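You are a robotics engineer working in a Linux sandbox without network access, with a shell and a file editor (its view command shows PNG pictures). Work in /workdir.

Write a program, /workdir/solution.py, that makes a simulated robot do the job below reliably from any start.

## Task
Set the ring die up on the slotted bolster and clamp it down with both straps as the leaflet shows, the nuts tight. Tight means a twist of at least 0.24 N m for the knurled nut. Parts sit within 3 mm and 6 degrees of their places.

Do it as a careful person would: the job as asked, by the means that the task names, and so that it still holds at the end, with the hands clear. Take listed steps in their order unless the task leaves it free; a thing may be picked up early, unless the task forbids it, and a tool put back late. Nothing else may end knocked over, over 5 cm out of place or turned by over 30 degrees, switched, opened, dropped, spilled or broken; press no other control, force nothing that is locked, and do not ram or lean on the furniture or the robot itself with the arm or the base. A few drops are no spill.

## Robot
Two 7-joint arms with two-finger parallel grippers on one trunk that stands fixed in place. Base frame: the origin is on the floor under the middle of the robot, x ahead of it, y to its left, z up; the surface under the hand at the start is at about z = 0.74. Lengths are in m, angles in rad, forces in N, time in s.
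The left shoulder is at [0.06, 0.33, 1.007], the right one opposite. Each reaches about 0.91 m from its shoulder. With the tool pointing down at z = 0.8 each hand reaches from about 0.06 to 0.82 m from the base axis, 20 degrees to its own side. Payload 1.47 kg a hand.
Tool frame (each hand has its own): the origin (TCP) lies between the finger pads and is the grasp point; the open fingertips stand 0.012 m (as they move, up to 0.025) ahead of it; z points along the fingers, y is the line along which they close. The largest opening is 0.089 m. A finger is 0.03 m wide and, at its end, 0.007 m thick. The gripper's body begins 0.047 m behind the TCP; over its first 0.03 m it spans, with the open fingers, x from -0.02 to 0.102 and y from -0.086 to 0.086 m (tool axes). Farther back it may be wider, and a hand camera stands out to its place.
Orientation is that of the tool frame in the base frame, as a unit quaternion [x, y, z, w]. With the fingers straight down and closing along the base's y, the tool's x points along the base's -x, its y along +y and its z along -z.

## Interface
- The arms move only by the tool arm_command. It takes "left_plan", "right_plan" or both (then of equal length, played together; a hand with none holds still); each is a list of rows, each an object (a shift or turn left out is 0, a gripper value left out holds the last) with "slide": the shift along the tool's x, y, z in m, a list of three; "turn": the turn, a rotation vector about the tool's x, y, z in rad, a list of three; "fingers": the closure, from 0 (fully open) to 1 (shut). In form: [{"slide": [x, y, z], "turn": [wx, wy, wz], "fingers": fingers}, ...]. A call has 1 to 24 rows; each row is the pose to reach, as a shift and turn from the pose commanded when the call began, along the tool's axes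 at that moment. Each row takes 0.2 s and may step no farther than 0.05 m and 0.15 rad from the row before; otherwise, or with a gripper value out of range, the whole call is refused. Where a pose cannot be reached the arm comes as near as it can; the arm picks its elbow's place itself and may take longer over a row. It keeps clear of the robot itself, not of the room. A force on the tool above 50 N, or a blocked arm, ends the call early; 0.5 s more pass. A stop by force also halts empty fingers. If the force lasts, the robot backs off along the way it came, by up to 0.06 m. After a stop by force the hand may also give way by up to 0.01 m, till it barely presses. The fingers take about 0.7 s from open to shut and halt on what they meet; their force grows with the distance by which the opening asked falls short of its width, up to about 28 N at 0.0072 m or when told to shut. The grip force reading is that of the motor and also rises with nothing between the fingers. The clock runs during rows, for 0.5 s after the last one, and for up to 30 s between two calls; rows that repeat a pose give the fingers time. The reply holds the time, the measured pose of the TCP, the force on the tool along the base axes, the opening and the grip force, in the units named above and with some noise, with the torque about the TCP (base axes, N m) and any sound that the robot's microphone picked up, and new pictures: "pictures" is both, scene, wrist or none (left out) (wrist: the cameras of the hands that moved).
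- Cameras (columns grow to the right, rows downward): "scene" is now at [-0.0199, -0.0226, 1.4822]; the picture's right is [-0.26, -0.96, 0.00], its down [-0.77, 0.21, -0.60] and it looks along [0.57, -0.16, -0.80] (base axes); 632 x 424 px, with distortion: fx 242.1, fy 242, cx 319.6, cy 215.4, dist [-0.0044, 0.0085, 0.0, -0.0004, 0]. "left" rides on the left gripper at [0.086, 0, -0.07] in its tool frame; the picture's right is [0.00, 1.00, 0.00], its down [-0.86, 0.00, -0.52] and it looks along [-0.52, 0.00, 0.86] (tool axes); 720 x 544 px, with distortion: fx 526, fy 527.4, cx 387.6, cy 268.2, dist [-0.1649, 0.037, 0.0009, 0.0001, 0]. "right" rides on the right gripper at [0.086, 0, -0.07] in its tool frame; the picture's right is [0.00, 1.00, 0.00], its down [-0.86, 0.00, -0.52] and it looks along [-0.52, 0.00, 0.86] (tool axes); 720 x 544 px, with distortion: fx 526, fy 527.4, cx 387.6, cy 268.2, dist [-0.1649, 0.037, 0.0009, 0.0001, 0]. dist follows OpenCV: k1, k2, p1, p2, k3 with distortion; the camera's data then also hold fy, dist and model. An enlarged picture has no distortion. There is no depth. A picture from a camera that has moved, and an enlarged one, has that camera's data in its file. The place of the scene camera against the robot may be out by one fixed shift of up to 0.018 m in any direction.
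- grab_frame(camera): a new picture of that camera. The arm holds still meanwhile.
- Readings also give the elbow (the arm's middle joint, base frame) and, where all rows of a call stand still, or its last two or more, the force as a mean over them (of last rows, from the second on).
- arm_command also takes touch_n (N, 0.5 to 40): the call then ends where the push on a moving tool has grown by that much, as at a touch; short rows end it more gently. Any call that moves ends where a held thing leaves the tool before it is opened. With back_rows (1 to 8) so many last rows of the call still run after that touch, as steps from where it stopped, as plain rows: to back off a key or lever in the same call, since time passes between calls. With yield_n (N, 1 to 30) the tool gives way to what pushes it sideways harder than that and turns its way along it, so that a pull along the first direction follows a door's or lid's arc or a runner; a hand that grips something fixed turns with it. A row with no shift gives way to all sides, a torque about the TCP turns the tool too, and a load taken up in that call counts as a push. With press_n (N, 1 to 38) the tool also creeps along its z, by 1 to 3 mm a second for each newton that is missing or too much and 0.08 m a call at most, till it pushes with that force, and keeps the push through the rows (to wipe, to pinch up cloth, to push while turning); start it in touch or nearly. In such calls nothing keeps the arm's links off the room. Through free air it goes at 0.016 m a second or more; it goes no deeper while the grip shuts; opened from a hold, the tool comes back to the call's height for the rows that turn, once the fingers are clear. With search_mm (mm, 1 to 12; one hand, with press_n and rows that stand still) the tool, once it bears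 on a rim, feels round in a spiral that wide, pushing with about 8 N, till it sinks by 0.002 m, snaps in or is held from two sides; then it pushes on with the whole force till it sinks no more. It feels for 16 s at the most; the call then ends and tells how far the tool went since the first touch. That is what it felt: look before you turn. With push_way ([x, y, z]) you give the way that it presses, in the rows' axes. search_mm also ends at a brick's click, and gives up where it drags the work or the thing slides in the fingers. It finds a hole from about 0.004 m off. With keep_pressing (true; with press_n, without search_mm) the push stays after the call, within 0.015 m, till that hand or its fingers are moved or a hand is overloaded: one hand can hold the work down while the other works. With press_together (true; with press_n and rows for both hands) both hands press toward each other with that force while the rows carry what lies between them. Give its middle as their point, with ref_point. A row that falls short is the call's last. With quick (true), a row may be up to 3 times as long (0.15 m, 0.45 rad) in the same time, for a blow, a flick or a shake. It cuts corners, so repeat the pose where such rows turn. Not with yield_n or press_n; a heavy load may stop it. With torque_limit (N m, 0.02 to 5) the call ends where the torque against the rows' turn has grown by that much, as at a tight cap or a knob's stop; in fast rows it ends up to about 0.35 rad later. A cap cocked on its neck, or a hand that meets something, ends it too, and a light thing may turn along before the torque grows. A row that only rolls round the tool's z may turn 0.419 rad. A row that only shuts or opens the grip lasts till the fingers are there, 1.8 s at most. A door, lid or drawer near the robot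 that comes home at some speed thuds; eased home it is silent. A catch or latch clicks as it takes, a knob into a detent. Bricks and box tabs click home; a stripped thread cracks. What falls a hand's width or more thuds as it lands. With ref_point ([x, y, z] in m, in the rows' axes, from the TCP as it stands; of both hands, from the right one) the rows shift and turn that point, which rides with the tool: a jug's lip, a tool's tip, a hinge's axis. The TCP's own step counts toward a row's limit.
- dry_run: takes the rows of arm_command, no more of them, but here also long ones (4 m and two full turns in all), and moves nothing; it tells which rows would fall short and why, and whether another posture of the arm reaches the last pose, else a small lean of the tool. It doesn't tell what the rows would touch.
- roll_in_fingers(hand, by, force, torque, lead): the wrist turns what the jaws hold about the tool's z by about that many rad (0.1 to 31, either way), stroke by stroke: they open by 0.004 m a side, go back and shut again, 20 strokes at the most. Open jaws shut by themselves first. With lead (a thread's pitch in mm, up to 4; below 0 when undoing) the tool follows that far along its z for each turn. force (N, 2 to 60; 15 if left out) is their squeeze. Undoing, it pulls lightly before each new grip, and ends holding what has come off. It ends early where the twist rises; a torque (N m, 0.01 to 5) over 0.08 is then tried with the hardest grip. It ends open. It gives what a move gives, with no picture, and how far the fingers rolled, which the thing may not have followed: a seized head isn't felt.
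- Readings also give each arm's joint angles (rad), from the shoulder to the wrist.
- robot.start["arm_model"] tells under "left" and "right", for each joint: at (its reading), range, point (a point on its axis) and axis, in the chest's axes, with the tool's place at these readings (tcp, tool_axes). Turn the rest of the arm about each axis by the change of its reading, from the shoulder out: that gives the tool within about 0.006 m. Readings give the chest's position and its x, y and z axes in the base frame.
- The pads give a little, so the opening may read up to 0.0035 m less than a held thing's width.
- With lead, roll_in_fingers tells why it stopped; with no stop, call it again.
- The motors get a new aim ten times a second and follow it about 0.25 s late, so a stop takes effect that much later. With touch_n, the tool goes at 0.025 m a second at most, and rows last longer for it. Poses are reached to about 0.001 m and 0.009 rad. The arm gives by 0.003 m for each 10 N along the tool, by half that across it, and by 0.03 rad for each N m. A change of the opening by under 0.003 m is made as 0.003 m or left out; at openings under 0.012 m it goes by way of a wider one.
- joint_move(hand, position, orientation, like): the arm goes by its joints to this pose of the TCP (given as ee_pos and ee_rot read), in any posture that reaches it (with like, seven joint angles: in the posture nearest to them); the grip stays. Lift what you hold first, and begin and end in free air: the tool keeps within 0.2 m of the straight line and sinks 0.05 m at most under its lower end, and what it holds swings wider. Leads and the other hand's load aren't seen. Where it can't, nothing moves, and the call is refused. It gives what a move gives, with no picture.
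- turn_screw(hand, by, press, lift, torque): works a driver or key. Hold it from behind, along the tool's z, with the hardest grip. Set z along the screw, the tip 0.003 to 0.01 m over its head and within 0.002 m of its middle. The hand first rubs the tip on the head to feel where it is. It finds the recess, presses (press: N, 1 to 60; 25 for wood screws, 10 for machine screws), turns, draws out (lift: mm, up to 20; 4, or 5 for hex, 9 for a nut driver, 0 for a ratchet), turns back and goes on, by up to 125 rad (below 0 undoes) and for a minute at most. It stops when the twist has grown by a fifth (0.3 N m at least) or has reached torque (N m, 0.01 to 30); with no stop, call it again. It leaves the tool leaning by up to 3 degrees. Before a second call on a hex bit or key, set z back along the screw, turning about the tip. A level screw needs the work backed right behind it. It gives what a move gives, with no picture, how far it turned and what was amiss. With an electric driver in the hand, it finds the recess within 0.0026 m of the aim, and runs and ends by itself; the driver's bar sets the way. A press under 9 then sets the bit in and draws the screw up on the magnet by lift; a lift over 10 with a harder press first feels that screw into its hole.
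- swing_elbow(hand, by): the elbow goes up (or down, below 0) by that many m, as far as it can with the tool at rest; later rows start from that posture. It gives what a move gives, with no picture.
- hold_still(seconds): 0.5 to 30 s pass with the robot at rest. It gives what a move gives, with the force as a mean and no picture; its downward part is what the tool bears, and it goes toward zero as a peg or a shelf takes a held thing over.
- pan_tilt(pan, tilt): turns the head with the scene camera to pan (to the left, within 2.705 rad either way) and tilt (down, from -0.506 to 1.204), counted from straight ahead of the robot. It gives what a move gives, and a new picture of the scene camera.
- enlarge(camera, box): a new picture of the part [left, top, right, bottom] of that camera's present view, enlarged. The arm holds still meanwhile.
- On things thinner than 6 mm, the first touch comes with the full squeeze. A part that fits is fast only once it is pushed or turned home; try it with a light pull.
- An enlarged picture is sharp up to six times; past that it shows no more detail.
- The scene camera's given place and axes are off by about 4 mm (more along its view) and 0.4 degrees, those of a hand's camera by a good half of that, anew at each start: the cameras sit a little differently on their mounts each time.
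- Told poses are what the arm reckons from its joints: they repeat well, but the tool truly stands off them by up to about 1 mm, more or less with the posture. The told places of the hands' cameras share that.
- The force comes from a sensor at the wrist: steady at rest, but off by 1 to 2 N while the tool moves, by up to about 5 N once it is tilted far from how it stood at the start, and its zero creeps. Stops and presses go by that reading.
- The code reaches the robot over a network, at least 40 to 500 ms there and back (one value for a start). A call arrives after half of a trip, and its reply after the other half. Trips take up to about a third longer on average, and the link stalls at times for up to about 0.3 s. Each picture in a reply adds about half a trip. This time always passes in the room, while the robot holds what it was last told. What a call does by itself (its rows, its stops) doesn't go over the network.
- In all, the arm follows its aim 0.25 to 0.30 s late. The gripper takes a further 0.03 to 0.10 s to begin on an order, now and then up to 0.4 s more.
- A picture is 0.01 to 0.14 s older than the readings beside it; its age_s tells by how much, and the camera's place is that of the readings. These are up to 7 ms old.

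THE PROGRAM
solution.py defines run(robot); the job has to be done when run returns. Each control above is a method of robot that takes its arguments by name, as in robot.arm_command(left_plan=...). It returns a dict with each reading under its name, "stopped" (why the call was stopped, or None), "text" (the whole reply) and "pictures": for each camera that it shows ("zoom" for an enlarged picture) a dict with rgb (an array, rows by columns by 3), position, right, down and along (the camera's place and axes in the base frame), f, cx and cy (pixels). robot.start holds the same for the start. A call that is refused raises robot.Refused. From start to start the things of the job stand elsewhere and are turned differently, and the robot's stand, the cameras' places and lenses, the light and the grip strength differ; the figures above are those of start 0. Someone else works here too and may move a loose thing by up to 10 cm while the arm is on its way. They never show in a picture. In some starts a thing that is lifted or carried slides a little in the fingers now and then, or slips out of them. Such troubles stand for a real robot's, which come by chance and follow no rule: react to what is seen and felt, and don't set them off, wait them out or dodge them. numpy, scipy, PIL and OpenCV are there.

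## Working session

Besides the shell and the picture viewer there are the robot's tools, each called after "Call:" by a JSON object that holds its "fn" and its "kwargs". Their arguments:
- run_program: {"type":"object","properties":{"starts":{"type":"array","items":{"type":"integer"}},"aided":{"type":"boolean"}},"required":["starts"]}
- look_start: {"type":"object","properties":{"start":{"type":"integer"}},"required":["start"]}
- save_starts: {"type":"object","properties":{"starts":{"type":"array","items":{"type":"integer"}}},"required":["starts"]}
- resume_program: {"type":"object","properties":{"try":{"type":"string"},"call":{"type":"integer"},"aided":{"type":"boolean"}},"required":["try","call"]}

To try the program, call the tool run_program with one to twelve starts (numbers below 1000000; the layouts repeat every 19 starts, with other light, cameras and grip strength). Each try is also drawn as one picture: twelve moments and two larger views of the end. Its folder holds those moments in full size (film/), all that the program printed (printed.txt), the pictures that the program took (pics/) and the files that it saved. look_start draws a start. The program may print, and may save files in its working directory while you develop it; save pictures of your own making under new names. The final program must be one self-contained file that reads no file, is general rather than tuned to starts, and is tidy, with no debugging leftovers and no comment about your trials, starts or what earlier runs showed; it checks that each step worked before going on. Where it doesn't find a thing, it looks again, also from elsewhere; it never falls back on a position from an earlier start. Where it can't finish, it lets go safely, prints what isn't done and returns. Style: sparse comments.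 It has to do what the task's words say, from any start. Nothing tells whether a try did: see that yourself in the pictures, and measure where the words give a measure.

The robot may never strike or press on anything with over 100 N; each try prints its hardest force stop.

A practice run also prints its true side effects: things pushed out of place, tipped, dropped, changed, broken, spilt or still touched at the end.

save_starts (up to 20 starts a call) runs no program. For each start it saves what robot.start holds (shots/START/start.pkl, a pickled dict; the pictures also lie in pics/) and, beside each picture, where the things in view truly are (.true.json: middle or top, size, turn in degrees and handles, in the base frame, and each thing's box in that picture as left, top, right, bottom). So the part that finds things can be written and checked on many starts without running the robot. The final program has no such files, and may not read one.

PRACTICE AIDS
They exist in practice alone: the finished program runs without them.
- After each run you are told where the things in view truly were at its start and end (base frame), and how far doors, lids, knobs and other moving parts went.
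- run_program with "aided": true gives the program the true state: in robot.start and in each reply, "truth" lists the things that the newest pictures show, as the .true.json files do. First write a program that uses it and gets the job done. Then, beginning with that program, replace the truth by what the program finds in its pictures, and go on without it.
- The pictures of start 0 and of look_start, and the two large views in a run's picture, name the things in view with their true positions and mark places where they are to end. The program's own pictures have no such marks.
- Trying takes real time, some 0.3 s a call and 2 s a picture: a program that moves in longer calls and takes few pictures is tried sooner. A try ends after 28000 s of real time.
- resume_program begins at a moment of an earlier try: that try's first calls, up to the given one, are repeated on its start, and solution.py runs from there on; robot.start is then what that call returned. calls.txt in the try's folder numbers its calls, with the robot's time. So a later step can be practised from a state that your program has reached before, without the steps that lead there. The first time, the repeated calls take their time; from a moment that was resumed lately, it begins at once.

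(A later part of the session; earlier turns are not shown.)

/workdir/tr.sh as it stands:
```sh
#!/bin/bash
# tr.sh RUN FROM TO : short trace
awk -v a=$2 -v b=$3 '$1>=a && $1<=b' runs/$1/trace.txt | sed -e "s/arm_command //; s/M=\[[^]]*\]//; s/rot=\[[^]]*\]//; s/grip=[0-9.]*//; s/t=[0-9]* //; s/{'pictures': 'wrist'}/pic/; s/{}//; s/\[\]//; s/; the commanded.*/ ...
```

```bash
cd /workdir; head -c 1700 runs/034_start202/probe.txt | tail -c 1600; echo; grep -E '^-?[0-9]\.[0-9]{3} ' runs/034_start202/probe.txt | sed -e "s/'//g; s/None//; s/(clamp [^)]*)//; s/, ,/,/g" | cut -c1-210
```

```text
amp ', -90.0, [0.498, -0.182, 0.792]), ('thick ', 14.0, [0.498, -0.182, 0.802]), ('knurle', 11.0, [0.498, -0.182, 0.815])]
time: 572.2
left_ee_pos: [0.3269, 0.6586, 1.1201]
left_ee_rot: [1.0, 0.002, 0.001, 0.001]
left_force: [-0.1, 0.2, -0.2]
left_moment: [-0.04, -0.02, 0.01]
left_finger_gap: 0.0345
left_finger_force: 0.2
left_joint angles: [-0.356, -0.194, -0.468, 1.785, -0.084, 1.531, -0.81]
left_elbow: [0.042, 0.3479, 1.304]
right_ee_pos: [0.4982, -0.1823, 0.8348]
right_ee_rot: [0.983, 0.186, -0.002, -0.002]
right_force: [0.6, -1.2, 0.4]
right_moment: [0.16, 0.06, 0.04]
right_finger_gap: 0.0333
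right_finger_force: 28.3
right_joint angles: [0.166, 0.175, 0.161, 2.243, -0.035, 0.73, -0.024]
right_elbow: [0.159, -0.3051, 1.2871]
right joints allow a turn about the tool's z of: [3.142, -3.142]
chest position: [-0.0001, -0.0001, 1.0072]
chest axes: [[1.0, 0.0, 0.0], [0.0, 1.0, 0.0], [0.0, 0.0, 1.0]]
1.240 71.1 Mz 0.13 F [0.5, -1.5, 0.3] gap 33.3 None  [('tee bo', -3.0, [0.498, -0.182, 0.785]), ('clamp ', -90.0, [0.498, -0.182, 0.792]), ('thick ', 14.0, [0.498, -0.182, 0.802]), ('knurle', 9.0, [0.498, -0.182, 0.815])]
1.280 73.2 Mz 0.13 F [0.6, -1.3, 0.6] gap 33.3 None  [('tee bo', -3.0, [0.498, -0.182, 0.785]), ('clamp ', -90.0, [0.498, -0.182, 0.792]), ('thick ', 14.0, [0.498, -0.182, 0.802]), ('knurle', 6.0, [0.498, -0.182, 0.815])]
1.320 75.6 Mz 0.13 F [0.3, -1.2, 0.4] gap 33.3 None  [('tee bo', -3.0, [0.498, -0.182, 0.785]), ('clamp ', -90.0, [0.498, -0.182, 0.792]), ('thick ', 14.0, [0.498, -0.182, 0.802]), ('knurle', 4.0, [0.498, -0.182, 0.815])]
1.360 77.9 Mz 0.17 F [0
1.200 68.6 Mz 0.04 F [0.6, -1.2, 0.4] gap 33.3   [(tee bo, -3.0, [0.498, -0.182, 0.785]), (thick , 14.0, [0.498, -0.182, 0.802]), (knurle, 11.0, [0.498, -0.182, 0.815])]
1.240 71.1 Mz 0.13 F [0.5, -1.5, 0.3] gap 33.3   [(tee bo, -3.0, [0.498, -0.182, 0.785]), (thick , 14.0, [0.498, -0.182, 0.802]), (knurle, 9.0, [0.498, -0.182, 0.815])]
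1.280 73.2 Mz 0.13 F [0.6, -1.3, 0.6] gap 33.3   [(tee bo, -3.0, [0.498, -0.182, 0.785]), (thick , 14.0, [0.498, -0.182, 0.802]), (knurle, 6.0, [0.498, -0.182, 0.815])]
1.320 75.6 Mz 0.13 F [0.3, -1.2, 0.4] gap 33.3   [(tee bo, -3.0, [0.498, -0.182, 0.785]), (thick , 14.0, [0.498, -0.182, 0.802]), (knurle, 4.0, [0.498, -0.182, 0.815])]
1.360 77.9 Mz 0.17 F [0.5, -1.2, 0.5] gap 33.3   [(tee bo, -3.0, [0.498, -0.182, 0.785]), (thick , 14.0, [0.498, -0.182, 0.802]), (knurle, 2.0, [0.498, -0.182, 0.815])]
1.400 79.9 Mz 0.19 F [0.0, -1.1, 0.2] gap 33.3   [(tee bo, -3.0, [0.498, -0.182, 0.785]), (thick , 14.0, [0.498, -0.182, 0.802]), (knurle, 0.0, [0.498, -0.182, 0.815])]
1.440 82.2 Mz 0.17 F [0.2, -1.3, 0.4] gap 33.3   [(tee bo, -3.0, [0.498, -0.182, 0.785]), (thick , 14.0, [0.498, -0.182, 0.802]), (knurle, -3.0, [0.498, -0.182, 0.815])]
1.480 84.4 Mz 0.17 F [0.4, -1.3, 0.6] gap 33.3   [(tee bo, -3.0, [0.498, -0.182, 0.785]), (thick , 14.0, [0.498, -0.182, 0.802]), (knurle, -5.0, [0.498, -0.182, 0.815])]
1.520 86.7 Mz 0.17 F [0.1, -1.4, 0.6] gap 33.3   [(tee bo, -3.0, [0.498, -0.182, 0.785]), (thick , 14.0, [0.498, -0.182, 0.802]), (knurle, -7.0, [0.498, -0.182, 0.815])]
1.560 88.9 Mz 0.22 F [0.5, -1.4, 0.5] gap 33.3   [(tee bo, -3.0, [0.498, -0.182, 0.785]), (thick , 14.0, [0.498, -0.182, 0.802]), (knurle, -9.0, [0.498, -0.182, 0.815])]
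1.600 91.4 Mz 0.26 F [0.2, -1.6, 0.6] gap 33.3   [(tee bo, -3.0, [0.498, -0.182, 0.785]), (thick , 14.0, [0.498, -0.182, 0.802]), (knurle, -12.0, [0.498, -0.182, 0.815])]
1.640 93.4 Mz 0.26 F [0.4, -1.7, 0.4] gap 33.3   [(tee bo, -3.0, [0.498, -0.182, 0.785]), (thick , 14.0, [0.498, -0.182, 0.802]), (knurle, -14.0, [0.498, -0.182, 0.815])]
1.680 95.6 Mz 0.26 F [0.5, -1.3, 0.4] gap 33.3   [(tee bo, -3.0, [0.498, -0.182, 0.785]), (thick , 14.0, [0.498, -0.182, 0.802]), (knurle, -16.0, [0.498, -0.182, 0.815])]
1.720 98.0 Mz 0.32 F [0.2, -1.3, 0.3] gap 33.3   [(tee bo, -3.0, [0.498, -0.182, 0.785]), (thick , 14.0, [0.498, -0.182, 0.802]), (knurle, -18.0, [0.498, -0.182, 0.815])]
1.760 100.3 Mz 0.25 F [0.7, -1.6, 0.4] gap 33.3   [(tee bo, -3.0, [0.498, -0.182, 0.785]), (thick , 14.0, [0.498, -0.182, 0.802]), (knurle, -21.0, [0.498, -0.182, 0.815])]
1.800 102.4 Mz 0.37 F [0.3, -1.6, 0.5] gap 33.3   [(tee bo, -3.0, [0.498, -0.182, 0.785]), (thick , 14.0, [0.498, -0.182, 0.802]), (knurle, -23.0, [0.498, -0.182, 0.815])]
1.840 104.9 Mz 0.38 F [0.7, -1.7, 0.7] gap 33.3   [(tee bo, -3.0, [0.498, -0.182, 0.785]), (thick , 14.0, [0.498, -0.182, 0.802]), (knurle, -25.0, [0.498, -0.182, 0.815])]
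1.880 107.1 Mz 0.36 F [-0.2, -1.6, 1.0] gap 33.3   [(tee bo, -3.0, [0.498, -0.182, 0.785]), (thick , 14.0, [0.498, -0.182, 0.802]), (knurle, -27.0, [0.498, -0.182, 0.815])]
1.920 109.3 Mz 0.35 F [0.6, -1.1, 0.4] gap 33.5   [(tee bo, -3.0, [0.498, -0.182, 0.785]), (thick , 14.0, [0.498, -0.182, 0.802]), (knurle, -27.0, [0.498, -0.182, 0.815])]
1.960 111.9 Mz 0.34 F [0.0, -1.5, 0.5] gap 33.5   [(tee bo, -3.0, [0.498, -0.182, 0.785]), (thick , 14.0, [0.498, -0.182, 0.802]), (knurle, -28.0, [0.498, -0.182, 0.815])]
2.000 114.0 Mz 0.28 F [0.5, -1.4, 0.4] gap 34.0   [(tee bo, -3.0, [0.498, -0.182, 0.785]), (thick , 14.0, [0.498, -0.182, 0.802]), (knurle, -28.0, [0.498, -0.182, 0.815])]
2.040 116.3 Mz 0.28 F [0.5, -1.7, 0.5] gap 34.0   [(tee bo, -3.0, [0.498, -0.182, 0.785]), (thick , 14.0, [0.498, -0.182, 0.802]), (knurle, -28.0, [0.498, -0.182, 0.815])]
2.080 118.6 Mz 0.22 F [0.7, -1.2, 0.5] gap 34.0   [(tee bo, -3.0, [0.498, -0.182, 0.785]), (thick , 14.0, [0.498, -0.182, 0.802]), (knurle, -28.0, [0.498, -0.182, 0.815])]
2.120 121.0 Mz 0.17 F [0.4, -1.3, 0.5] gap 34.0   [(tee bo, -3.0, [0.498, -0.182, 0.785]), (thick , 14.0, [0.498, -0.182, 0.802]), (knurle, -28.0, [0.498, -0.182, 0.815])]
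2.160 123.5 Mz 0.17 F [0.3, -1.6, 0.1] gap 33.5   [(tee bo, -3.0, [0.498, -0.182, 0.785]), (thick , 14.0, [0.498, -0.182, 0.802]), (knurle, -28.0, [0.498, -0.182, 0.815])]
2.200 125.7 Mz 0.15 F [0.3, -1.3, 0.5] gap 33.5   [(tee bo, -3.0, [0.498, -0.182, 0.785]), (thick , 14.0, [0.498, -0.182, 0.802]), (knurle, -28.0, [0.498, -0.182, 0.815])]
2.240 128.4 Mz 0.01 F [0.3, -1.3, 0.7] gap 33.3   [(tee bo, -3.0, [0.498, -0.182, 0.785]), (thick , 14.0, [0.498, -0.182, 0.802]), (knurle, -28.0, [0.498, -0.182, 0.815])]
2.280 130.6 Mz 0.02 F [0.1, -1.3, 0.3] gap 33.3   [(tee bo, -3.0, [0.498, -0.182, 0.785]), (thick , 14.0, [0.498, -0.182, 0.802]), (knurle, -28.0, [0.498, -0.182, 0.815])]
2.320 132.6 Mz 0.30 F [-0.2, -1.3, 0.6] gap 32.8   [(tee bo, -3.0, [0.498, -0.182, 0.785]), (thick , 14.0, [0.498, -0.182, 0.802]), (knurle, -28.0, [0.498, -0.182, 0.815])]
2.360 134.7 Mz 0.30 F [-0.5, -2.3, 0.4] gap 32.8   [(tee bo, -3.0, [0.498, -0.182, 0.785]), (thick , 14.0, [0.498, -0.182, 0.802]), (knurle, -28.0, [0.498, -0.182, 0.815])]
2.400 136.7 Mz 0.41 F [-1.5, -2.5, 2.5] gap 32.8   [(tee bo, -3.0, [0.498, -0.182, 0.785]), (thick , 14.0, [0.498, -0.182, 0.802]), (knurle, -30.0, [0.498, -0.182, 0.815])]
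2.440 139.0 Mz 0.43 F [-1.3, -2.3, 2.7] gap 33.3   [(tee bo, -3.0, [0.498, -0.182, 0.785]), (thick , 14.0, [0.498, -0.182, 0.802]), (knurle, -32.0, [0.498, -0.182, 0.815])]
2.480 141.1 Mz 0.45 F [1.0, -1.1, 0.6] gap 33.3   [(tee bo, -3.0, [0.498, -0.182, 0.785]), (thick , 14.0, [0.498, -0.182, 0.802]), (knurle, -33.0, [0.498, -0.182, 0.815])]
2.520 144.0 Mz 0.29 F [2.5, -0.3, 0.5] gap 33.5   [(tee bo, -3.0, [0.498, -0.182, 0.785]), (thick , 14.0, [0.498, -0.182, 0.802]), (knurle, -33.0, [0.498, -0.182, 0.815])]
2.560 146.2 Mz 0.35 F [0.8, -1.3, 0.7] gap 33.5   [(tee bo, -3.0, [0.498, -0.182, 0.785]), (thick , 14.0, [0.498, -0.182, 0.802]), (knurle, -33.0, [0.498, -0.182, 0.815])]
2.600 148.3 Mz 0.31 F [0.2, -1.4, 0.4] gap 33.5   [(tee bo, -3.0, [0.498, -0.182, 0.785]), (thick , 14.0, [0.498, -0.182, 0.802]), (knurle, -33.0, [0.498, -0.182, 0.815])]
2.640 151.0 Mz 0.25 F [0.7, -1.1, 0.4] gap 34.0   [(tee bo, -3.0, [0.498, -0.182, 0.785]), (thick , 14.0, [0.498, -0.182, 0.802]), (knurle, -34.0, [0.498, -0.182, 0.815])]
2.680 153.2 Mz 0.27 F [0.9, -0.9, 0.3] gap 34.0   [(tee bo, -3.0, [0.498, -0.182, 0.785]), (thick , 14.0, [0.498, -0.182, 0.802]), (knurle, -34.0, [0.498, -0.182, 0.815])]
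2.720 155.5 Mz 0.20 F [0.0, -1.9, 0.5] gap 34.0   [(tee bo, -3.0, [0.498, -0.182, 0.785]), (thick , 14.0, [0.498, -0.182, 0.802]), (knurle, -34.0, [0.498, -0.182, 0.815])]
2.760 157.7 Mz 0.19 F [1.7, -0.8, 0.6] gap 34.0   [(tee bo, -3.0, [0.498, -0.182, 0.785]), (thick , 14.0, [0.498, -0.182, 0.802]), (knurle, -34.0, [0.498, -0.182, 0.815])]
2.800 160.3 Mz 0.13 F [-1.0, -2.0, 0.5] gap 33.5   [(tee bo, -3.0, [0.498, -0.182, 0.785]), (thick , 14.0, [0.498, -0.182, 0.802]), (knurle, -34.0, [0.498, -0.182, 0.815])]
2.760 158.9 Mz -0.31 F [-1.7, -1.6, 1.4] gap 33.5   [(tee bo, -3.0, [0.498, -0.182, 0.785]), (thick , 14.0, [0.498, -0.182, 0.802]), (knurle, -34.0, [0.498, -0.182, 0.815])]
2.720 156.6 Mz -0.23 F [-1.4, -1.6, 1.2] gap 34.0   [(tee bo, -3.0, [0.498, -0.182, 0.785]), (thick , 14.0, [0.498, -0.182, 0.802]), (knurle, -33.0, [0.498, -0.182, 0.815])]
2.680 154.3 Mz -0.20 F [1.8, -1.1, 0.5] gap 34.0   [(tee bo, -3.0, [0.498, -0.182, 0.785]), (thick , 14.0, [0.498, -0.182, 0.802]), (knurle, -33.0, [0.498, -0.182, 0.815])]
2.640 151.6 Mz -0.12 F [-1.4, -1.4, 2.0] gap 34.0   [(tee bo, -3.0, [0.498, -0.182, 0.785]), (thick , 14.0, [0.498, -0.182, 0.802]), (knurle, -33.0, [0.498, -0.182, 0.815])]
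2.600 149.3 Mz -0.14 F [1.9, -1.2, 0.3] gap 34.0   [(tee bo, -3.0, [0.498, -0.182, 0.785]), (thick , 14.0, [0.498, -0.182, 0.802]), (knurle, -33.0, [0.498, -0.182, 0.815])]
2.560 147.0 Mz -0.13 F [0.5, -1.0, 0.3] gap 33.5   [(tee bo, -3.0, [0.498, -0.182, 0.785]), (thick , 14.0, [0.498, -0.182, 0.802]), (knurle, -33.0, [0.498, -0.182, 0.815])]
2.520 144.6 Mz -0.08 F [0.9, -0.9, 0.4] gap 33.5   [(tee bo, -3.0, [0.498, -0.182, 0.785]), (thick , 14.0, [0.498, -0.182, 0.802]), (knurle, -33.0, [0.498, -0.182, 0.815])]
2.480 142.4 Mz 0.00 F [1.0, -1.5, 0.5] gap 33.3   [(tee bo, -3.0, [0.498, -0.182, 0.785]), (thick , 14.0, [0.498, -0.182, 0.802]), (knurle, -33.0, [0.498, -0.182, 0.815])]
2.440 140.1 Mz 0.00 F [0.6, -1.5, 0.9] gap 33.3   [(tee bo, -3.0, [0.498, -0.182, 0.785]), (thick , 14.0, [0.498, -0.182, 0.802]), (knurle, -33.0, [0.498, -0.182, 0.815])]
2.400 138.2 Mz -0.25 F [1.0, -1.2, 0.3] gap 32.8   [(tee bo, -3.0, [0.498, -0.182, 0.785]), (thick , 14.0, [0.498, -0.182, 0.802]), (knurle, -33.0, [0.498, -0.182, 0.815])]
2.360 136.0 Mz -0.27 F [0.4, 0.3, 0.5] gap 32.8   [(tee bo, -3.0, [0.498, -0.182, 0.785]), (thick , 14.0, [0.498, -0.182, 0.802]), (knurle, -32.0, [0.498, -0.182, 0.815])]
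2.320 133.7 Mz -0.27 F [0.2, 0.1, 0.4] gap 32.8   [(tee bo, -3.0, [0.498, -0.182, 0.785]), (thick , 14.0, [0.498, -0.182, 0.802]), (knurle, -30.0, [0.498, -0.182, 0.815])]
2.280 131.2 Mz -0.35 F [1.3, -0.6, 0.4] gap 32.8   [(tee bo, -3.0, [0.498, -0.182, 0.785]), (thick , 14.0, [0.498, -0.182, 0.802]), (knurle, -28.0, [0.498, -0.182, 0.815])]
2.240 128.8 Mz -0.23 F [-0.7, -1.1, 1.5] gap 32.8   [(tee bo, -3.0, [0.498, -0.182, 0.785]), (thick , 14.0, [0.498, -0.182, 0.802]), (knurle, -25.0, [0.498, -0.182, 0.815])]
2.200 126.5 Mz -0.19 F [2.5, 0.3, 0.4] gap 33.3   [(tee bo, -3.0, [0.498, -0.182, 0.785]), (thick , 14.0, [0.498, -0.182, 0.802]), (knurle, -23.0, [0.498, -0.182, 0.815])]
2.160 124.0 Mz -0.24 F [2.0, -0.6, 0.1] gap 33.3   [(tee bo, -3.0, [0.498, -0.182, 0.785]), (thick , 14.0, [0.498, -0.182, 0.802]), (knurle, -21.0, [0.498, -0.182, 0.815])]
2.120 121.8 Mz -0.21 F [0.6, -0.9, 0.7] gap 33.3   [(tee bo, -3.0, [0.498, -0.182, 0.785]), (thick , 14.0, [0.498, -0.182, 0.802]), (knurle, -19.0, [0.498, -0.182, 0.815])]
2.080 119.8 Mz -0.15 F [0.3, -1.1, 0.6] gap 33.3   [(tee bo, -3.0, [0.498, -0.182, 0.785]), (thick , 14.0, [0.498, -0.182, 0.802]), (knurle, -16.0, [0.498, -0.182, 0.815])]
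2.040 117.5 Mz -0.19 F [0.2, -1.3, 0.9] gap 33.3   [(tee bo, -3.0, [0.498, -0.182, 0.785]), (thick , 14.0, [0.498, -0.182, 0.802]), (knurle, -14.0, [0.498, -0.182, 0.815])]
2.000 115.1 Mz -0.11 F [0.7, -0.9, 0.4] gap 33.3   [(tee bo, -3.0, [0.498, -0.182, 0.785]), (thick , 14.0, [0.498, -0.182, 0.802]), (knurle, -12.0, [0.498, -0.182, 0.815])]
1.960 112.5 Mz -0.13 F [2.9, -0.7, 0.3] gap 33.3   [(tee bo, -3.0, [0.498, -0.182, 0.785]), (thick , 14.0, [0.498, -0.182, 0.802]), (knurle, -9.0, [0.498, -0.182, 0.815])]
1.920 110.5 Mz -0.14 F [3.3, -0.6, 0.4] gap 33.3   [(tee bo, -3.0, [0.498, -0.182, 0.785]), (thick , 14.0, [0.498, -0.182, 0.802]), (knurle, -7.0, [0.498, -0.182, 0.815])]
1.880 108.2 Mz -0.14 F [2.9, -0.7, 0.5] gap 33.3   [(tee bo, -3.0, [0.498, -0.182, 0.785]), (thick , 14.0, [0.498, -0.182, 0.802]), (knurle, -5.0, [0.498, -0.182, 0.815])]
1.840 105.7 Mz -0.11 F [3.7, -0.4, 0.2] gap 33.3   [(tee bo, -3.0, [0.498, -0.182, 0.785]), (thick , 14.0, [0.498, -0.182, 0.802]), (knurle, -2.0, [0.498, -0.182, 0.815])]
1.800 103.6 Mz -0.12 F [3.4, -0.3, 0.3] gap 33.3   [(tee bo, -3.0, [0.498, -0.182, 0.785]), (thick , 14.0, [0.498, -0.182, 0.802]), (knurle, 0.0, [0.498, -0.182, 0.815])]
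```

```bash
cd /workdir; grep -E "stroke|sits nut|sits strap|guide|again" runs/032_start204/log.txt | tail -42 | cut -c1-130; ./tr.sh 032_start204 222 236
```

```text
73 p21  guide [-0.2  8.7 28. ] 0.88
126 p36  guide [71.5  9.4  8. ] 0.62
132 p37  sits strap [-0.3  0.9  0. ] [0.  0.  0.1] 0.79
154 p44  guide [-72.3   9.2   8. ] 0.84
160 p45  sits strap [-1.1  0.7  0. ] [ 0.   0.  -0.1] 0.81
168 p48  guide [71.7  9.5  8. ] 0.85
181 p52  guide [-72.1   9.4   8. ] 0.61
194 p56  guide [71.5  8.9  8. ] 0.60
197 p56  stroke 2.10 37.70 False False [ 0.3 -0.3  0. ] 34.10
201 p56  stroke 6.90 37.70 False False [ 0.1 -0.2  0. ] 34.10
205 p56  stroke 11.69 37.70 False False [ 0.3 -0.3  0. ] 33.60
209 p56  stroke 16.48 37.70 False False [-0.1 -0.2  0. ] 33.10
213 p56  stroke 21.28 37.70 False False [ 0.7 -0.6  0.1] 32.90
217 p56  stroke 26.07 37.70 False False [-0.4 -1.8  0. ] 32.90
221 p56  stroke 30.87 37.70 False False [-0.4 -0.7 -0.1] 32.90
225 p56  stroke 34.69 37.70 False False [0.1 0.1 0.1] 32.90
230 p56  stroke 38.36 37.70 True False [-2.4 -4.7  2. ] 32.90
234 p56  stroke 38.72 37.70 True True [-0.1  0.7  0.1] 32.90
235 p56  again True [-0.1  0.1 -0.2]
238 p57  sits nut [-0.5 -1.3  0. ] [0. 0. 0.] 0.94
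246 p60  guide [-72.3   9.3   8. ] 0.64
249 p60  stroke 3.43 37.70 False False [-0.7  1.  -0.4] 34.10
253 p60  stroke 8.23 37.70 False False [-1.   0.8  0. ] 33.60
257 p60  stroke 13.03 37.70 False False [-0.3  0.9  0. ] 33.10
261 p60  stroke 17.83 37.70 False False [-2.5 -0.5  0.1] 32.90
265 p60  stroke 22.62 37.70 False False [-0.6 -1.3 -0.1] 32.90
269 p60  stroke 27.42 37.70 False False [-1.4 -0.1 -0.1] 32.90
273 p60  stroke 32.22 37.70 False False [-1.3 -0.4  0. ] 32.90
277 p60  stroke 34.70 37.70 False False [-1.9 -0.7  1.6] 32.90
282 p60  stroke 38.12 37.70 True False [-0.5 -3.2  0. ] 32.90
286 p60  stroke 38.48 37.70 True True [-1.1  1.8  0.1] 32.90
287 p60  again True [-0.1  0.1 -0.2]
290 p61  sits nut [-0.5  0.4  0. ] [0. 0. 0.] 0.91
297 p64  sits strap [-0.8 -1.4 -0.7] [ 1.6 -0.1 -0.3] 0.76
297 p64  sits strap [-0.6  0.5  0.2] [-0.1 -0.4  0. ] 0.74
297 p64  sits nut [ 0.  -2.4 -0.9] [-0.6 -0.2  0. ] 0.90
297 p64  sits nut [-0.1  0.3 -0.3] [ 0.1  0.3 -0. ] 0.92
222 p56 right pos=[ 546.9 -180.8 837.3] F=[0.0, 0.2, 0.0] q=[ 1. 0.4 -0.75 2.05 0.36 0.83 2.15] gap=46.3 
223 p56 right pos=[ 547.4 -181. 835.8] F=[0.1, 0.4, 0.1] q=[ 0.28 0.3 0.02 2.06 -0.01 0.78 -2.39] gap=46.3 
224 p56 right pos=[ 547.4 -180.9 835.8] F=[0.2, 0.4, 0.0] q=[ 0.28 0.3 0.02 2.06 -0.01 0.78 -2.4 ] gap=33.6 
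225 p56 right {'torque_limit': 0.185} pos=[ 546.6 -181.6 835.4] F=[0.1, 0.1, 0.1] q=[ 0.83 0.35 -0.56 2.05 0.25 0.81 1.25] gap=32.9 
226 p56 right pos=[ 546.6 -181.6 835.3] F=[0.2, 0.2, 0.0] q=[ 0.83 0.35 -0.56 2.05 0.25 0.81 1.25] gap=46.3 
227 p56 right pos=[ 546.7 -180.6 835. ] F=[0.1, 0.3, -0.1] q=[ 0.44 0.3 -0.14 2.06 0.05 0.78 -1.31] gap=46.3 
228 p56 right pos=[ 546.8 -180.5 835.1] F=[0.2, 0.3, -0.1] q=[ 0.44 0.3 -0.15 2.06 0.05 0.78 -1.31] gap=33.1 
229 p56 right {'torque_limit': 0.37} pos=[ 546.7 -182.3 835.2] F=[-0.7, -2.9, 0.9] q=[ 0.82 0.35 -0.56 2.05 0.25 0.8 1.04] gap=32.9 
230 p56 right {'torque_limit': 0.37} pos=[ 545.6 -182.7 835. ] F=[-2.4, -4.7, 2.0] q=[ 0.99 0.4 -0.73 2.05 0.35 0.83 2.15] gap=32.9 
231 p56 right pos=[ 545.6 -182.7 835. ] F=[0.3, 0.5, -0.1] q=[ 0.99 0.4 -0.73 2.05 0.35 0.83 2.15] gap=46.3 
232 p56 right pos=[ 546.5 -180.9 834.6] F=[0.5, 0.2, -0.1] q=[ 0.44 0.3 -0.14 2.06 0.06 0.78 -1.32] gap=46.3 
233 p56 right pos=[ 546. -181. 834.7] F=[-1.9, 0.0, 0.3] q=[ 0.44 0.3 -0.14 2.06 0.06 0.78 -1.32] gap=32.9 
234 p56 right {'torque_limit': 0.37} pos=[ 546.5 -180.7 834.6] F=[-0.1, 0.7, 0.1] q=[ 0.48 0.31 -0.18 2.06 0.08 0.78 -0.97] gap=32.9 stopped in row 5 : the torque grew by the 
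235 p56 right {'torque_limit': 0.37} pos=[ 546.5 -180.6 834.6] F=[0.6, 0.7, 0.0] q=[ 0.48 0.31 -0.18 2.06 0.08 0.78 -0.96] gap=32.9 stopped in row 5 : the torque grew by the a
236 p56 right pos=[ 546.5 -180.6 834.6] F=[0.2, 0.5, -0.2] q=[ 0.47 0.31 -0.18 2.06 0.08 0.78 -0.97] gap=42.5 
```

```bash
cd /workdir; for r in 200 205 206 211; do echo "== $r"; n=$(grep -n "nut does not lie" runs/032_start$r/log.txt | head -1 | cut -d: -f1); sed -n "$((n-5)),$((n+6))p" runs/032_start$r/log.txt | cut -c1-150; done; cat src/c_bench.py | sed -n 150,394p
```

```text
== 200
241 p56  stroke 39.90 35.60 True True [ 0.   0.2 -0.4] 33.30
242 p56  again True [ 0.   0.1 -0.1]
245 p57  sits nut [-0.7 -0.3  0. ] [0. 0. 0.] 0.91
247 p58 see nut [-0.6 -0.3  0. ]  0.06
247 p58 lost nut [ 610.7 -422.2  740.7]
247 p58 TROUBLE the nut does not lie as it did
263 p64 found nut [512.9  82.9 749.7] [ 0.  0. 10.] 0.84
265 p65 see nut [0.2 0.1 0. ]  0.91
268 p65 grip nut room 6.00 gap 34.00 lean [0. 0. 0.] 2.29
269 p66  in hand [ 0.4 -0.6] -0.01 0.89 34.00
271 p67  in hand [-0.   0.3] -0.04 0.92 34.00
271 p67  guide [-72.    9.3   8. ] 0.59
== 205
169 p48  guide [-71.6   8.9   8. ] 0.83
171 p48  down [ 1.   0.  -0.1] [0. 0.] [0.1 0.1 0.7] 25.60
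174 p49  sits washer [0.  0.2 0. ] [0. 0. 0.] 0.88
176 p50 see nut [0. 0. 0.]  0.00
176 p50 lost nut [ 525.2 -479.3  740.2]
176 p50 TROUBLE the nut does not lie as it did
194 p56 found nut [477.4 158.5 749.2] [ 0.  0. 10.] 0.64
196 p57 see nut [0.4 0.5 0. ]  0.95
199 p57 grip nut room 6.00 gap 32.90 lean [0. 0. 0.] 2.19
200 p58  in hand [0.5 0.5] -0.10 0.90 32.90
202 p59  in hand [ 0.5 -0.2] -0.12 0.85 32.90
202 p59  guide [73.1  9.2  8. ] 0.67
== 206
240 p60  guide [-72.4   9.2   8. ] 0.86
242 p60  down [ 0.5  0.3 -0.3] [0. 0.] [-0.8 -0.2  3. ] 24.00
245 p61  sits washer [-1.   0.5  0. ] [0. 0. 0.] 0.93
247 p62 see nut [0. 0. 0.]  0.00
247 p62 lost nut [ 448.5 -484.2  740.4]
247 p62 TROUBLE the nut does not lie as it did
268 p69 found nut [292.3 -52.6 749.4] [ 0.  0. 10.] 0.86
270 p70 see nut [-0.   0.3  0. ]  0.92
273 p70 grip nut room 6.00 gap 33.60 lean [0. 0. 0.] 2.28
274 p71  in hand [ 0.4 -0.1] -0.59 0.88 33.60
276 p72  in hand [-0.6  0.5] -0.64 0.91 33.60
276 p72  guide [72.5  9.4  8. ] 0.69
== 211
191 p52  guide [-72.4   9.2   8. ] 0.82
193 p52  down [0.6 0.4 0.2] [0. 0.] [-0.6 -0.3  0.1] 25.20
196 p53  sits washer [-0.6  1.   0. ] [0. 0. 0.] 0.88
198 p54 see nut [0. 0. 0.]  0.00
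198 p54 lost nut [ 456.  -308.   740.5]
198 p54 TROUBLE the nut does not lie as it did
213 p60 found nut [446.8 186.9 749.5] [ 0.  0. 10.] 0.72
215 p61 see nut [-0.   0.6  0. ]  0.93
218 p61 grip nut room 6.00 gap 33.80 lean [0. 0. 0.] 2.24
219 p62  in hand [0.1 0.1] 0.64 0.87 33.80
221 p63  in hand [ 0.2 -0.2] 0.73 0.87 33.80
221 p63  guide [72.2  9.5  8. ] 0.57

    def bodies(self, *without):
        return [thing.body for thing in self.things if thing not in without] + self.boards

    @contextmanager
    def trying(self, pose):
        try:
            yield
        except Trouble:
            self.awkward.append(pose)
            raise

    def failures(self, pose, roughly=1):
        return sum(alike(pose, other, roughly) for other in self.awkward)

    def cloud(self, *without):
        return np.vstack([np.zeros((0, 3))] + [apply(pose, shape.cloud) for shape, pose in self.bodies(*without)])

    def cells(self, height=0.0):
        return np.dstack([GRID, np.full(self.ground.shape, self.z + height)])

    def index(self, points):
        index = np.round((points[:, :2] - GRID[0, 0]) / CELL).astype(int)
        return tuple(np.clip(index, 0, np.array(self.ground.shape) - 1).T)

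    def ground_at(self, points):
        return self.ground[self.index(points)]

    def room(self, without):
        """For each cell, how far the bench top is bare round it."""
        free = (self.ground > 0).astype(np.uint8)
        free[self.index(self.cloud(without))] = 0
        return cv2.distanceTransform(free, cv2.DIST_L2, 5) * CELL

    def clutter(self):
        """Whatever else is not bare bench top, taken to be as high as a small carton."""
        return self.cells(0.02)[cv2.erode((self.ground < 0).astype(np.uint8), np.ones((2, 2))) > 0]

    def astray(self, thing):
        """Whether a loose thing has fallen over or lies on something."""
        return thing.loose and not (thing.upright and thing.pose[2, 3] < self.z + 4 * MM)

    def settled(self, kind, pose, within=4 * MM, tips=0.14):
        """The pose with the upper of two like ends on top, and brought down to the bench where it is that near."""
        if pose[2, 2] < -0.2 and kind not in UNLIKE_ENDS:
            pose = pose @ frame((0, 0, HEIGHT[kind]), (PI, 0, 0))
        over = SHAPES[kind].bottom(pose) - self.z
        if over > within:
            return pose
        return level((*pose[:2, 3], self.z), yaw_of(pose)) if pose[2, 2] > np.cos(tips) else raised(pose, -over)

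    def judge(self, view, colours, kind, pose, hidden):
        """Fit a thing to the picture and score it by its edges, colour and surroundings."""
        seen, support, share = fit_bolster(view, pose, self.bodies()) if kind == 'bolster' else \
            fit([view], SHAPES[kind], pose, ON_BENCH, 3 * MM, self.bodies())
        thing = Thing(kind, seen, [view])
        if support < 0.33 or share < 0.6 or not view.overlooks(thing.middle):
            return thing
        scale = view.scale(thing.middle)
        inner, near, far = (view.cover_mask([thing.body], round(grow * scale)) for grow in (0, 3 * MM, 7 * MM))
        around = far & ~near & ~hidden
        if around.any() and colours.suit(kind, inner & ~hidden):
            thing.score = support * np.sqrt(share) * min(1, colours.bare[around].mean() / 0.9) ** 2
        thing.pose = sighted(view, seen, kind, pose[2, 3])
        return thing

    def detect(self, view, colours, kinds, fallen=False):
        hidden = view.cover_mask([view.fingers] + self.bodies(), 4)
        free = ~hidden & (cv2.dilate(colours.bare.astype(np.uint8), np.ones((31, 31))) > 0)
        return [self.judge(view, colours, kind, pose, hidden)
                for kind in kinds for rest in attitudes(kind, FALLEN.get(kind, []) * fallen)
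                for pose in candidates(view, kind, rest, self.z, colours.like(kind) & free, 8)]

    def likely(self, thing):
        """Whether a thing lies where the bench has been seen bare, and so is not some carton or fitting."""
        return self.once_bare[self.index(apply(thing.pose, thing.shape.cloud))].mean() > 0.6

    def overlaps(self, thing, but=()):
        cloud = apply(thing.pose, np.vstack([thing.shape.cloud, thing.shape.blocks[0][0].mean(0)]))
        return any(depth(other.body, cloud) > 3 * MM for other in self.things if other.kind not in but)

    def borne(self, thing):
        cloud = apply(thing.pose, thing.shape.cloud)
        return cloud[:, 2].min() < self.z + MM or any(depth(body, cloud) > -5 * MM for body in self.bodies())

    def refuted(self, thing):
        """Whether a like match has come to nothing at a close look."""
        return any(other.kind == thing.kind and other.score < 0.6 and other.pose[:3, 2] @ thing.pose[:3, 2] > 0.95
                   and np.linalg.norm(other.middle - thing.middle) < 0.015 for other in self.lost)

    def adopt(self, found, least=0.5):
        """Take on the good matches, and the fair ones that an earlier picture bears out."""
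        for thing in sorted(found, key=lambda thing: -thing.score):
            again = any(other.kind == thing.kind and other.views != thing.views
                        and np.linalg.norm(other.middle - thing.middle) < 6 * MM for other in self.doubtful)
            if thing.score <= (0.35 if again and self.likely(thing) else least):
                if thing.score > 0.35 and not self.beyond[self.index(thing.middle[None])] and not self.refuted(thing):
                    self.doubtful.append(thing)
            elif thing.kind in self.missing() and not self.overlaps(thing):
                self.things.append(thing)
                log('found', thing.kind, thing.middle * 1e3, thing.pose[:3, 2] * 10, thing.score) if self.lost else 0  #dev

    def track_down(self, kind, views):
        """Search the last picture for a thing in any attitude and at any height; the others must bear it out."""
        *others, view = views
        shape, colours, covers = SHAPES[kind], Colours(view, self.blue), self.bodies()
        small = [thing.body for thing in self.things if thing.kind != 'bolster']
        hidden = view.cover_mask([view.fingers] + small + self.boards, 2)
        best = Thing(kind, None, score=0.5)
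        for rest in attitudes(kind, LEANING[kind]):
            for pose in candidates(view, kind, rest, self.z + 0.025, colours.like(kind) & ~hidden, 4):
                pose = fit([view], shape, pose, ANY_WAY, 2 * MM)[0]
                foot = self.z + pose[2, 3] - shape.bottom(pose)
                seeing = [other for other in others if other.shows(apply(pose, shape.corners)).mean() > 0.5][-3:]
                poses = [sighted(view, pose, kind, foot + rise) for rise in np.arange(0, 75, 3) * MM]
                pose = max(poses, key=lambda pose: np.prod(agreement(seeing, shape, pose, covers, 1.2 * MM)))
                pose, support, share = fit(seeing + [view], shape, pose, ANY_WAY, 3 * MM, covers)
                inner = view.cover_mask([(shape, pose)], 0) & ~hidden
                thing = Thing(kind, self.settled(kind, pose), seeing + [view], support)
                if support > best.score and share > 1.2 and colours.suit(kind, inner) and self.likely(thing) \
                        and self.borne(thing) and not self.refuted(thing) \
                        and not self.overlaps(thing, ('bolster', GUIDE.get(kind))):
                    best = thing
        if best.views:
            self.things.append(best)
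            log('tracked', kind, best.middle * 1e3, best.pose[:3, 2] * 10, best.score)  #dev

    def forget(self, thing):
        log('lost', thing.kind, thing.pose[:3, 3] * 1e3)  #dev
        self.things.remove(thing)
        self.lost.append(thing)
        self.doubtful = []

    def take_in(self, views):
        """Make out the bench from pictures that overlap."""
        self.blue = np.median([Colours(view, None).blue for view in views])
        colours = [Colours(view, self.blue) for view in views]
        for kinds in ([] if self.things else ['bolster'], [kind for kind in COUNT if kind != 'bolster']):
            self.adopt([thing for pair in zip(views, colours) for thing in self.detect(*pair, kinds)])
        for pair in zip(views, colours):
            self.chart(*pair)
        if self.all('bolster'):
            self.find_edges()
            self.find_leaflet()
            for pair in zip(views, colours):
                self.chart(*pair)

    def tell_sides(self, view, thing):
        middle = frame((0, 0, HEIGHT[thing.kind] / 2))
        other = thing.pose @ middle @ frame(turn=(0, LOOK_ALIKE[thing.kind], 0)) @ inverse(middle)
        other = raised(other, thing.shape.bottom(thing.pose) - thing.shape.bottom(other))
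        now, turned = (fit([view], thing.shape, pose, ON_BENCH, 4 * MM, self.bodies(thing))[1]
                       for pose in (thing.pose, other))
        if turned > max(now + 0.05, 0.6):
            log('turned over', thing.kind, now, turned)  #dev
            thing.pose = self.settled(thing.kind, other)

    def review(self, view, held=None, wanted=None):
        """Bring what is known up to date with a new picture."""
        colours = Colours(view, self.blue)
        if wanted is not None and wanted.kind in LOOK_ALIKE:
            self.tell_sides(view, wanted)
        for thing in [thing for thing in self.things if thing.loose and thing is not held]:
            covers = self.bodies(thing)
            corners = apply(thing.pose, thing.shape.corners)
            if thing is not wanted and (view.shows(corners, covers) & view.overlooks(corners)).mean() < 0.7:
                continue
            if self.astray(thing) and thing.views:
                views = thing.views[-2:] + [view]
                seen = fit(views, thing.shape, thing.pose, ANY_WAY, 4 * MM, covers)[0]
                seen, support = self.settled(thing.kind, seen), agreement([view], thing.shape, seen, covers)[0]
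            else:
                views = [view]
                seen, support, _ = fit(views, thing.shape, thing.pose, ON_BENCH, 4 * MM, covers)
                seen = sighted(view, seen, thing.kind, thing.pose[2, 3])
            inner = view.cover_mask([thing.body], 0) & ~view.cover_mask([view.fingers] + covers)
            gone = inner.any() and colours.bare[inner].mean() > 0.4
            closer = all(view.scale(thing.middle) > other.scale(thing.middle) for other in thing.views)
            log('see', thing.kind, (seen - thing.pose)[:3, 3] * 1e3, seen[:3, 2] * 10 if self.astray(thing) else '', support) if thing is wanted else 0  #dev
            if support < 0.42 and (gone or thing is wanted):
                self.forget(thing)
            elif support > 0.42 and (thing is wanted or closer):
                thing.pose, thing.views = seen, views
        self.adopt(self.detect(view, colours, [kind for kind in self.missing() if kind != 'bolster'], True))
        self.chart(view, colours)

    def chart(self, view, colours):
        pixels = view.project(self.cells())
        seen = view.inside(pixels) & view.overlooks(self.cells()) & ((self.cells() - view.eye) @ view.pose[:3, 2] > 0.05)
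        grow = round(2.5 * MM * view.scale(view.spot(view.centre, self.z)))
        hidden = view.cover_mask([view.fingers] + self.bodies(), grow + 2)
        u, v = np.round(pixels[seen]).astype(int).T
        self.ground[seen] = np.where(colours.bare[v, u], 1, np.where(hidden[v, u], self.ground[seen].clip(0), -1))
        for thing in self.things:
            if thing.shape.bottom(thing.pose) < self.z + 3 * MM:
                corners = apply(thing.pose, thing.shape.corners)
                hull = cv2.convexHull(np.round((corners[:, 1::-1] - GRID[0, 0, ::-1]) / CELL).astype(np.int32))
                cv2.fillConvexPoly(self.ground, hull, 1)
        self.ground[self.beyond] = -1
        self.once_bare = self.once_bare & ~self.beyond | (self.ground > 0)

    def find_edges(self):
        """The top ends, toward the robot and on its right, at the first line of cells that is largely not bare."""
        (row,), (column,) = self.index(self.bolster.middle[None])
        votes = np.where(self.ground < 0, -2, self.ground)
        near = np.flatnonzero(votes[:row, column - 80:column + 80].sum(1) < 0).max(initial=0)
        right = np.flatnonzero(votes[near:row + 50, :column].sum(0) < 0).max(initial=0)
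        self.beyond[:] = True
        self.beyond[near:, right:] = False

    def find_leaflet(self):
        """It leans back from a long straight foot, at which the bare top ends."""
        backed = np.all([np.roll(self.ground, -k, 0) < (k > 3) for k in range(1, 16)], 0)
        foot = GRID[(self.ground > 0) & backed & (abs(GRID[..., 1] - self.bolster.pose[1, 3]) < 0.42)]
        best = np.zeros((0, 3)), None
        for point, yaw in product(foot[::6], -PI / 2 + np.arange(-0.4, 0.4, 0.015)):
            line = level((*point, self.z), yaw)
            local = apply(inverse(line), np.c_[foot, np.full(len(foot), self.z)])
            local = local[(abs(local[:, 1]) < CELL) & (abs(local[:, 0]) < LEAFLET_WIDTH * MM)]
            if len(local) > len(best[0]):
                best = local, line
        local, line = best
        if len(local) * CELL > 0.1:
            along = np.median(local[:, 0]) + np.arange(-100, 101) * 4 * MM
            bare = self.ground_at(apply(line, np.c_[along, np.full(201, 0.012), np.zeros(201)])) > 0
            low = along[:100][bare[:100]].max(initial=along[0])
            high = along[100:][bare[100:]].min(initial=along[-1])
            low, high = max(low, high - LEAFLET_WIDTH * MM) if bare[100:].any() else low, \
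                min(high, low + LEAFLET_WIDTH * MM) if bare[:100].any() else high
            low, high = min(low, local[:, 0].min()), max(high, local[:, 0].max())
            board = Shape(8.0).block(oblong((high - low) / MM + 20, 2), 0, LEAFLET_LENGTH)
            self.boards = [(board, line @ frame(((low + high) / 2, 0, 0), (-LEAFLET_LEAN, 0, 0)))]


def sighted(view, pose, kind, z):
    """The pose slid along the line of sight to the height z."""
    ray = apply(pose, (0, 0, 0.7 * HEIGHT[kind] if kind != 'bolt' else 0.02)) - view.eye
    return shifted(pose, ray * (z - pose[2, 3]) / ray[2])


def depth(body, points):
    """How deep the points reach into a body."""
    shape, pose = body
    points = apply(inverse(pose), points)
    return max((offsets - points @ normals.T).min(1).max() for _, normals, offsets in shape.blocks)
```

```bash
cd /workdir; for r in 200 205 206 211; do echo "== $r"; ls runs/032_start$r | tr '\n' ' ' | cut -c1-400; echo; grep -E "nut" runs/032_start$r/log.txt | grep -v stroke | head -12 | cut -c1-140; done; cat devlib.py
```

```text
== 200
calls.txt film film.png log.txt pics printed.txt solution.py state_112.pkl state_126.pkl state_140.pkl state_166.pkl state_179.pkl state_192.pkl state_2.pkl state_245.pkl state_35.pkl state_69.pkl state_82.pkl state_99.pkl trace.txt 

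194 p54 see nut [ 0.4 -0.4  0. ]  0.90
197 p54 grip nut room 5.89 gap 32.80 lean [0. 0. 0.] -2.46
245 p57  sits nut [-0.7 -0.3  0. ] [0. 0. 0.] 0.91
247 p58 see nut [-0.6 -0.3  0. ]  0.06
247 p58 lost nut [ 610.7 -422.2  740.7]
247 p58 TROUBLE the nut does not lie as it did
263 p64 found nut [512.9  82.9 749.7] [ 0.  0. 10.] 0.84
265 p65 see nut [0.2 0.1 0. ]  0.91
268 p65 grip nut room 6.00 gap 34.00 lean [0. 0. 0.] 2.29
315 p68  sits nut [0.1 0.4 0. ] [0. 0. 0.] 0.86
322 p71  sits nut [ 0.1  0.2 -0.7] [-0.5 -0.1 -0. ] 0.87
322 p71  sits nut [ 0.3  0.4 -0.2] [ 0.1  0.5 -0. ] 0.90
== 205
calls.txt film film.png log.txt pics printed.txt solution.py state_107.pkl state_121.pkl state_148.pkl state_161.pkl state_174.pkl state_2.pkl state_250.pkl state_35.pkl state_50.pkl state_63.pkl state_79.pkl state_94.pkl trace.txt 

176 p50 see nut [0. 0. 0.]  0.00
176 p50 lost nut [ 525.2 -479.3  740.2]
176 p50 TROUBLE the nut does not lie as it did
194 p56 found nut [477.4 158.5 749.2] [ 0.  0. 10.] 0.64
196 p57 see nut [0.4 0.5 0. ]  0.95
199 p57 grip nut room 6.00 gap 32.90 lean [0. 0. 0.] 2.19
250 p60  sits nut [0.6 0.5 0. ] [0. 0. 0.] 0.93
252 p61 see nut [-0.  0.  0.]  0.96
255 p61 grip nut room 6.00 gap 33.60 lean [0. 0. 0.] -0.82
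302 p64  sits nut [-0.5  0.5  0. ] [0. 0. 0.] 0.92
309 p67  sits nut [ 0.1  0.5 -1.1] [-0.1 -0.4  0. ] 0.85
309 p67  sits nut [-0.3 -0.1 -0.6] [-0.8  0.6  0. ] 0.87
== 206
calls.txt film film.png log.txt pics printed.txt solution.py state_123.pkl state_137.pkl state_150.pkl state_189.pkl state_2.pkl state_219.pkl state_232.pkl state_245.pkl state_320.pkl state_36.pkl state_53.pkl state_67.pkl trace.txt 

247 p62 see nut [0. 0. 0.]  0.00
247 p62 lost nut [ 448.5 -484.2  740.4]
247 p62 TROUBLE the nut does not lie as it did
268 p69 found nut [292.3 -52.6 749.4] [ 0.  0. 10.] 0.86
270 p70 see nut [-0.   0.3  0. ]  0.92
273 p70 grip nut room 6.00 gap 33.60 lean [0. 0. 0.] 2.28
320 p73  sits nut [0.1 0.1 0. ] [0. 0. 0.] 0.90
322 p74 see nut [-0.7  0.4  0. ]  0.96
325 p74 grip nut room 6.00 gap 33.60 lean [0. 0. 0.] 0.04
372 p77  sits nut [0.1 0.2 0. ] [0. 0. 0.] 0.87
379 p80  sits nut [-0.4 -0.1 -0.4] [ 0.4 -0.3 -0. ] 0.88
379 p80  sits nut [-0.  -0.1 -0.2] [ 0.1  0.2 -0. ] 0.90
== 211
calls.txt film film.png log.txt pics printed.txt solution.py state_102.pkl state_115.pkl state_128.pkl state_142.pkl state_168.pkl state_183.pkl state_196.pkl state_2.pkl state_265.pkl state_36.pkl state_72.pkl state_87.pkl trace.txt 

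198 p54 see nut [0. 0. 0.]  0.00
198 p54 lost nut [ 456.  -308.   740.5]
198 p54 TROUBLE the nut does not lie as it did
213 p60 found nut [446.8 186.9 749.5] [ 0.  0. 10.] 0.72
215 p61 see nut [-0.   0.6  0. ]  0.93
218 p61 grip nut room 6.00 gap 33.80 lean [0. 0. 0.] 2.24
265 p64  sits nut [-0.1  0.3  0. ] [0. 0. 0.] 0.92
267 p65 see nut [0.1 0.3 0. ]  0.96
270 p65 grip nut room 6.00 gap 33.50 lean [0. 0. 0.] -0.62
272 p66 lost nut [ 456.  -308.3  782.4]
276 p67 found nut [ 441.  -292.1  756.9] [-6.2  7.8  0. ] 0.84
276 p67 relay nut right 6.00
import glob, json, os, sys, re
import numpy as np, cv2
def source():
    return ''.join(open(f).read() for f in sorted(glob.glob('/workdir/src/*.py')))
exec(compile(source(),'sol','exec'))
NAMES={'die holder':'holder','ring die':'die','tee bolt':'bolt','heel block':'heel','clamp strap':'strap','thick washer':'washer','knurled nut':'nut','slotted bolster':'bolster'}
def loadpic(path):
    d=json.load(open(path[:-4]+'.json'))
    d['rgb']=cv2.cvtColor(cv2.imread(path),cv2.COLOR_BGR2RGB)
    return d
a_=np.arcsin(0.5173)
CAM=np.eye(4); CAM[:3,:3]=np.array([[0,1,0],[-np.cos(a_),0,-np.sin(a_)],[-np.sin(a_),0,np.cos(a_)]]).T; CAM[:3,3]=(0.0858,0,-0.0707)
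def loadview(path,gap=0.089,mount=np.eye(4)):
    d=loadpic(path)
    T=frame(d['position']); T[:3,:3]=np.array([d['right'],d['down'],d['along']]).T
    v=View(d,T@inverse(CAM),gap,mount); v.rgb=d['rgb']; return v
def rundir(s):
    return [d for d in sorted(glob.glob(f'/workdir/runs/00[567]_start{s}'))][0]
def survey(s):
    d=rundir(s)
    views=[loadview(f) for f in sorted(glob.glob(d+'/pics/*_right.png'))[1:]]
    truth=json.load(open(d+'/truth.json'))
    parts=[]
    for t in truth:
        if t['name'] in NAMES:
            parts.append((NAMES[t['name']],level((*t['centre'][:2],0.74),np.radians(t['yaw']))))
    return views,parts,truth
def draw(im,view,shape,pose,col=(0,255,0),k=1,covers=()):
    P,_=shape.seen_from(apply(inverse(pose),view.eye)); W=apply(pose,P)
    for u in view.project(W[view.shows(W,covers)]):
        cv2.circle(im,tuple(((u+0.5)*k*8-4).astype(int)),6,col,-1,cv2.LINE_AA,3)
    return im
class _Fake: start=None
def state(run, call=None):
    fs=sorted(glob.glob(f'/workdir/runs/{run}/state_*.pkl'),key=lambda f:int(re.findall(r'(\d+)\.pkl',f)[0]))
    if call is not None: fs=[f for f in fs if int(re.findall(r'(\d+)\.pkl',f)[0])<=call]
    return _load(fs[-1],_Fake)[0]
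def picfiles(run):
    return [f for f in sorted(glob.glob(f'/workdir/runs/{run}/pics/*.png'), key=lambda f: int(os.path.basename(f).split('_')[0])) if not os.path.basename(f).startswith('000')]
def traceline(run,p):
    for l in open(f'/workdir/runs/{run}/trace.txt'):
        if l.split()[1]==f'p{p}': return l
def runview(run,p,job=None,path=None):
    l=traceline(run,p)
    job=job or state(run,int(l.split()[0]))
    g=lambda k:np.array(re.findall(k+r'=\[([^\]]*)\]',l)[0].split(),float)
    path=path or picfiles(run)[p-1]
    arm=job.left if path.endswith('left.png') else job.right
    gap=float(re.findall(r'gap=([\d.]+)',l)[0])*MM
    v=loadview(path,gap,arm.mount); v.tool[:3,3]=g('pos')*MM
    return v
_state = state
def state(run, call=None):
    job=_state(run,call); b=job.bench
    for sh,_ in b.boards: sh.contrast=0.1
    for t in b.things+b.lost:
        for v in t.views: v.fingers[0].contrast=0.1
    if not hasattr(b,'awkward'): b.awkward=[]
    if not hasattr(b,'once_bare'): b.once_bare=b.ground>0
    if not hasattr(b,'beyond'): b.beyond=b.ground>5
    return job
```

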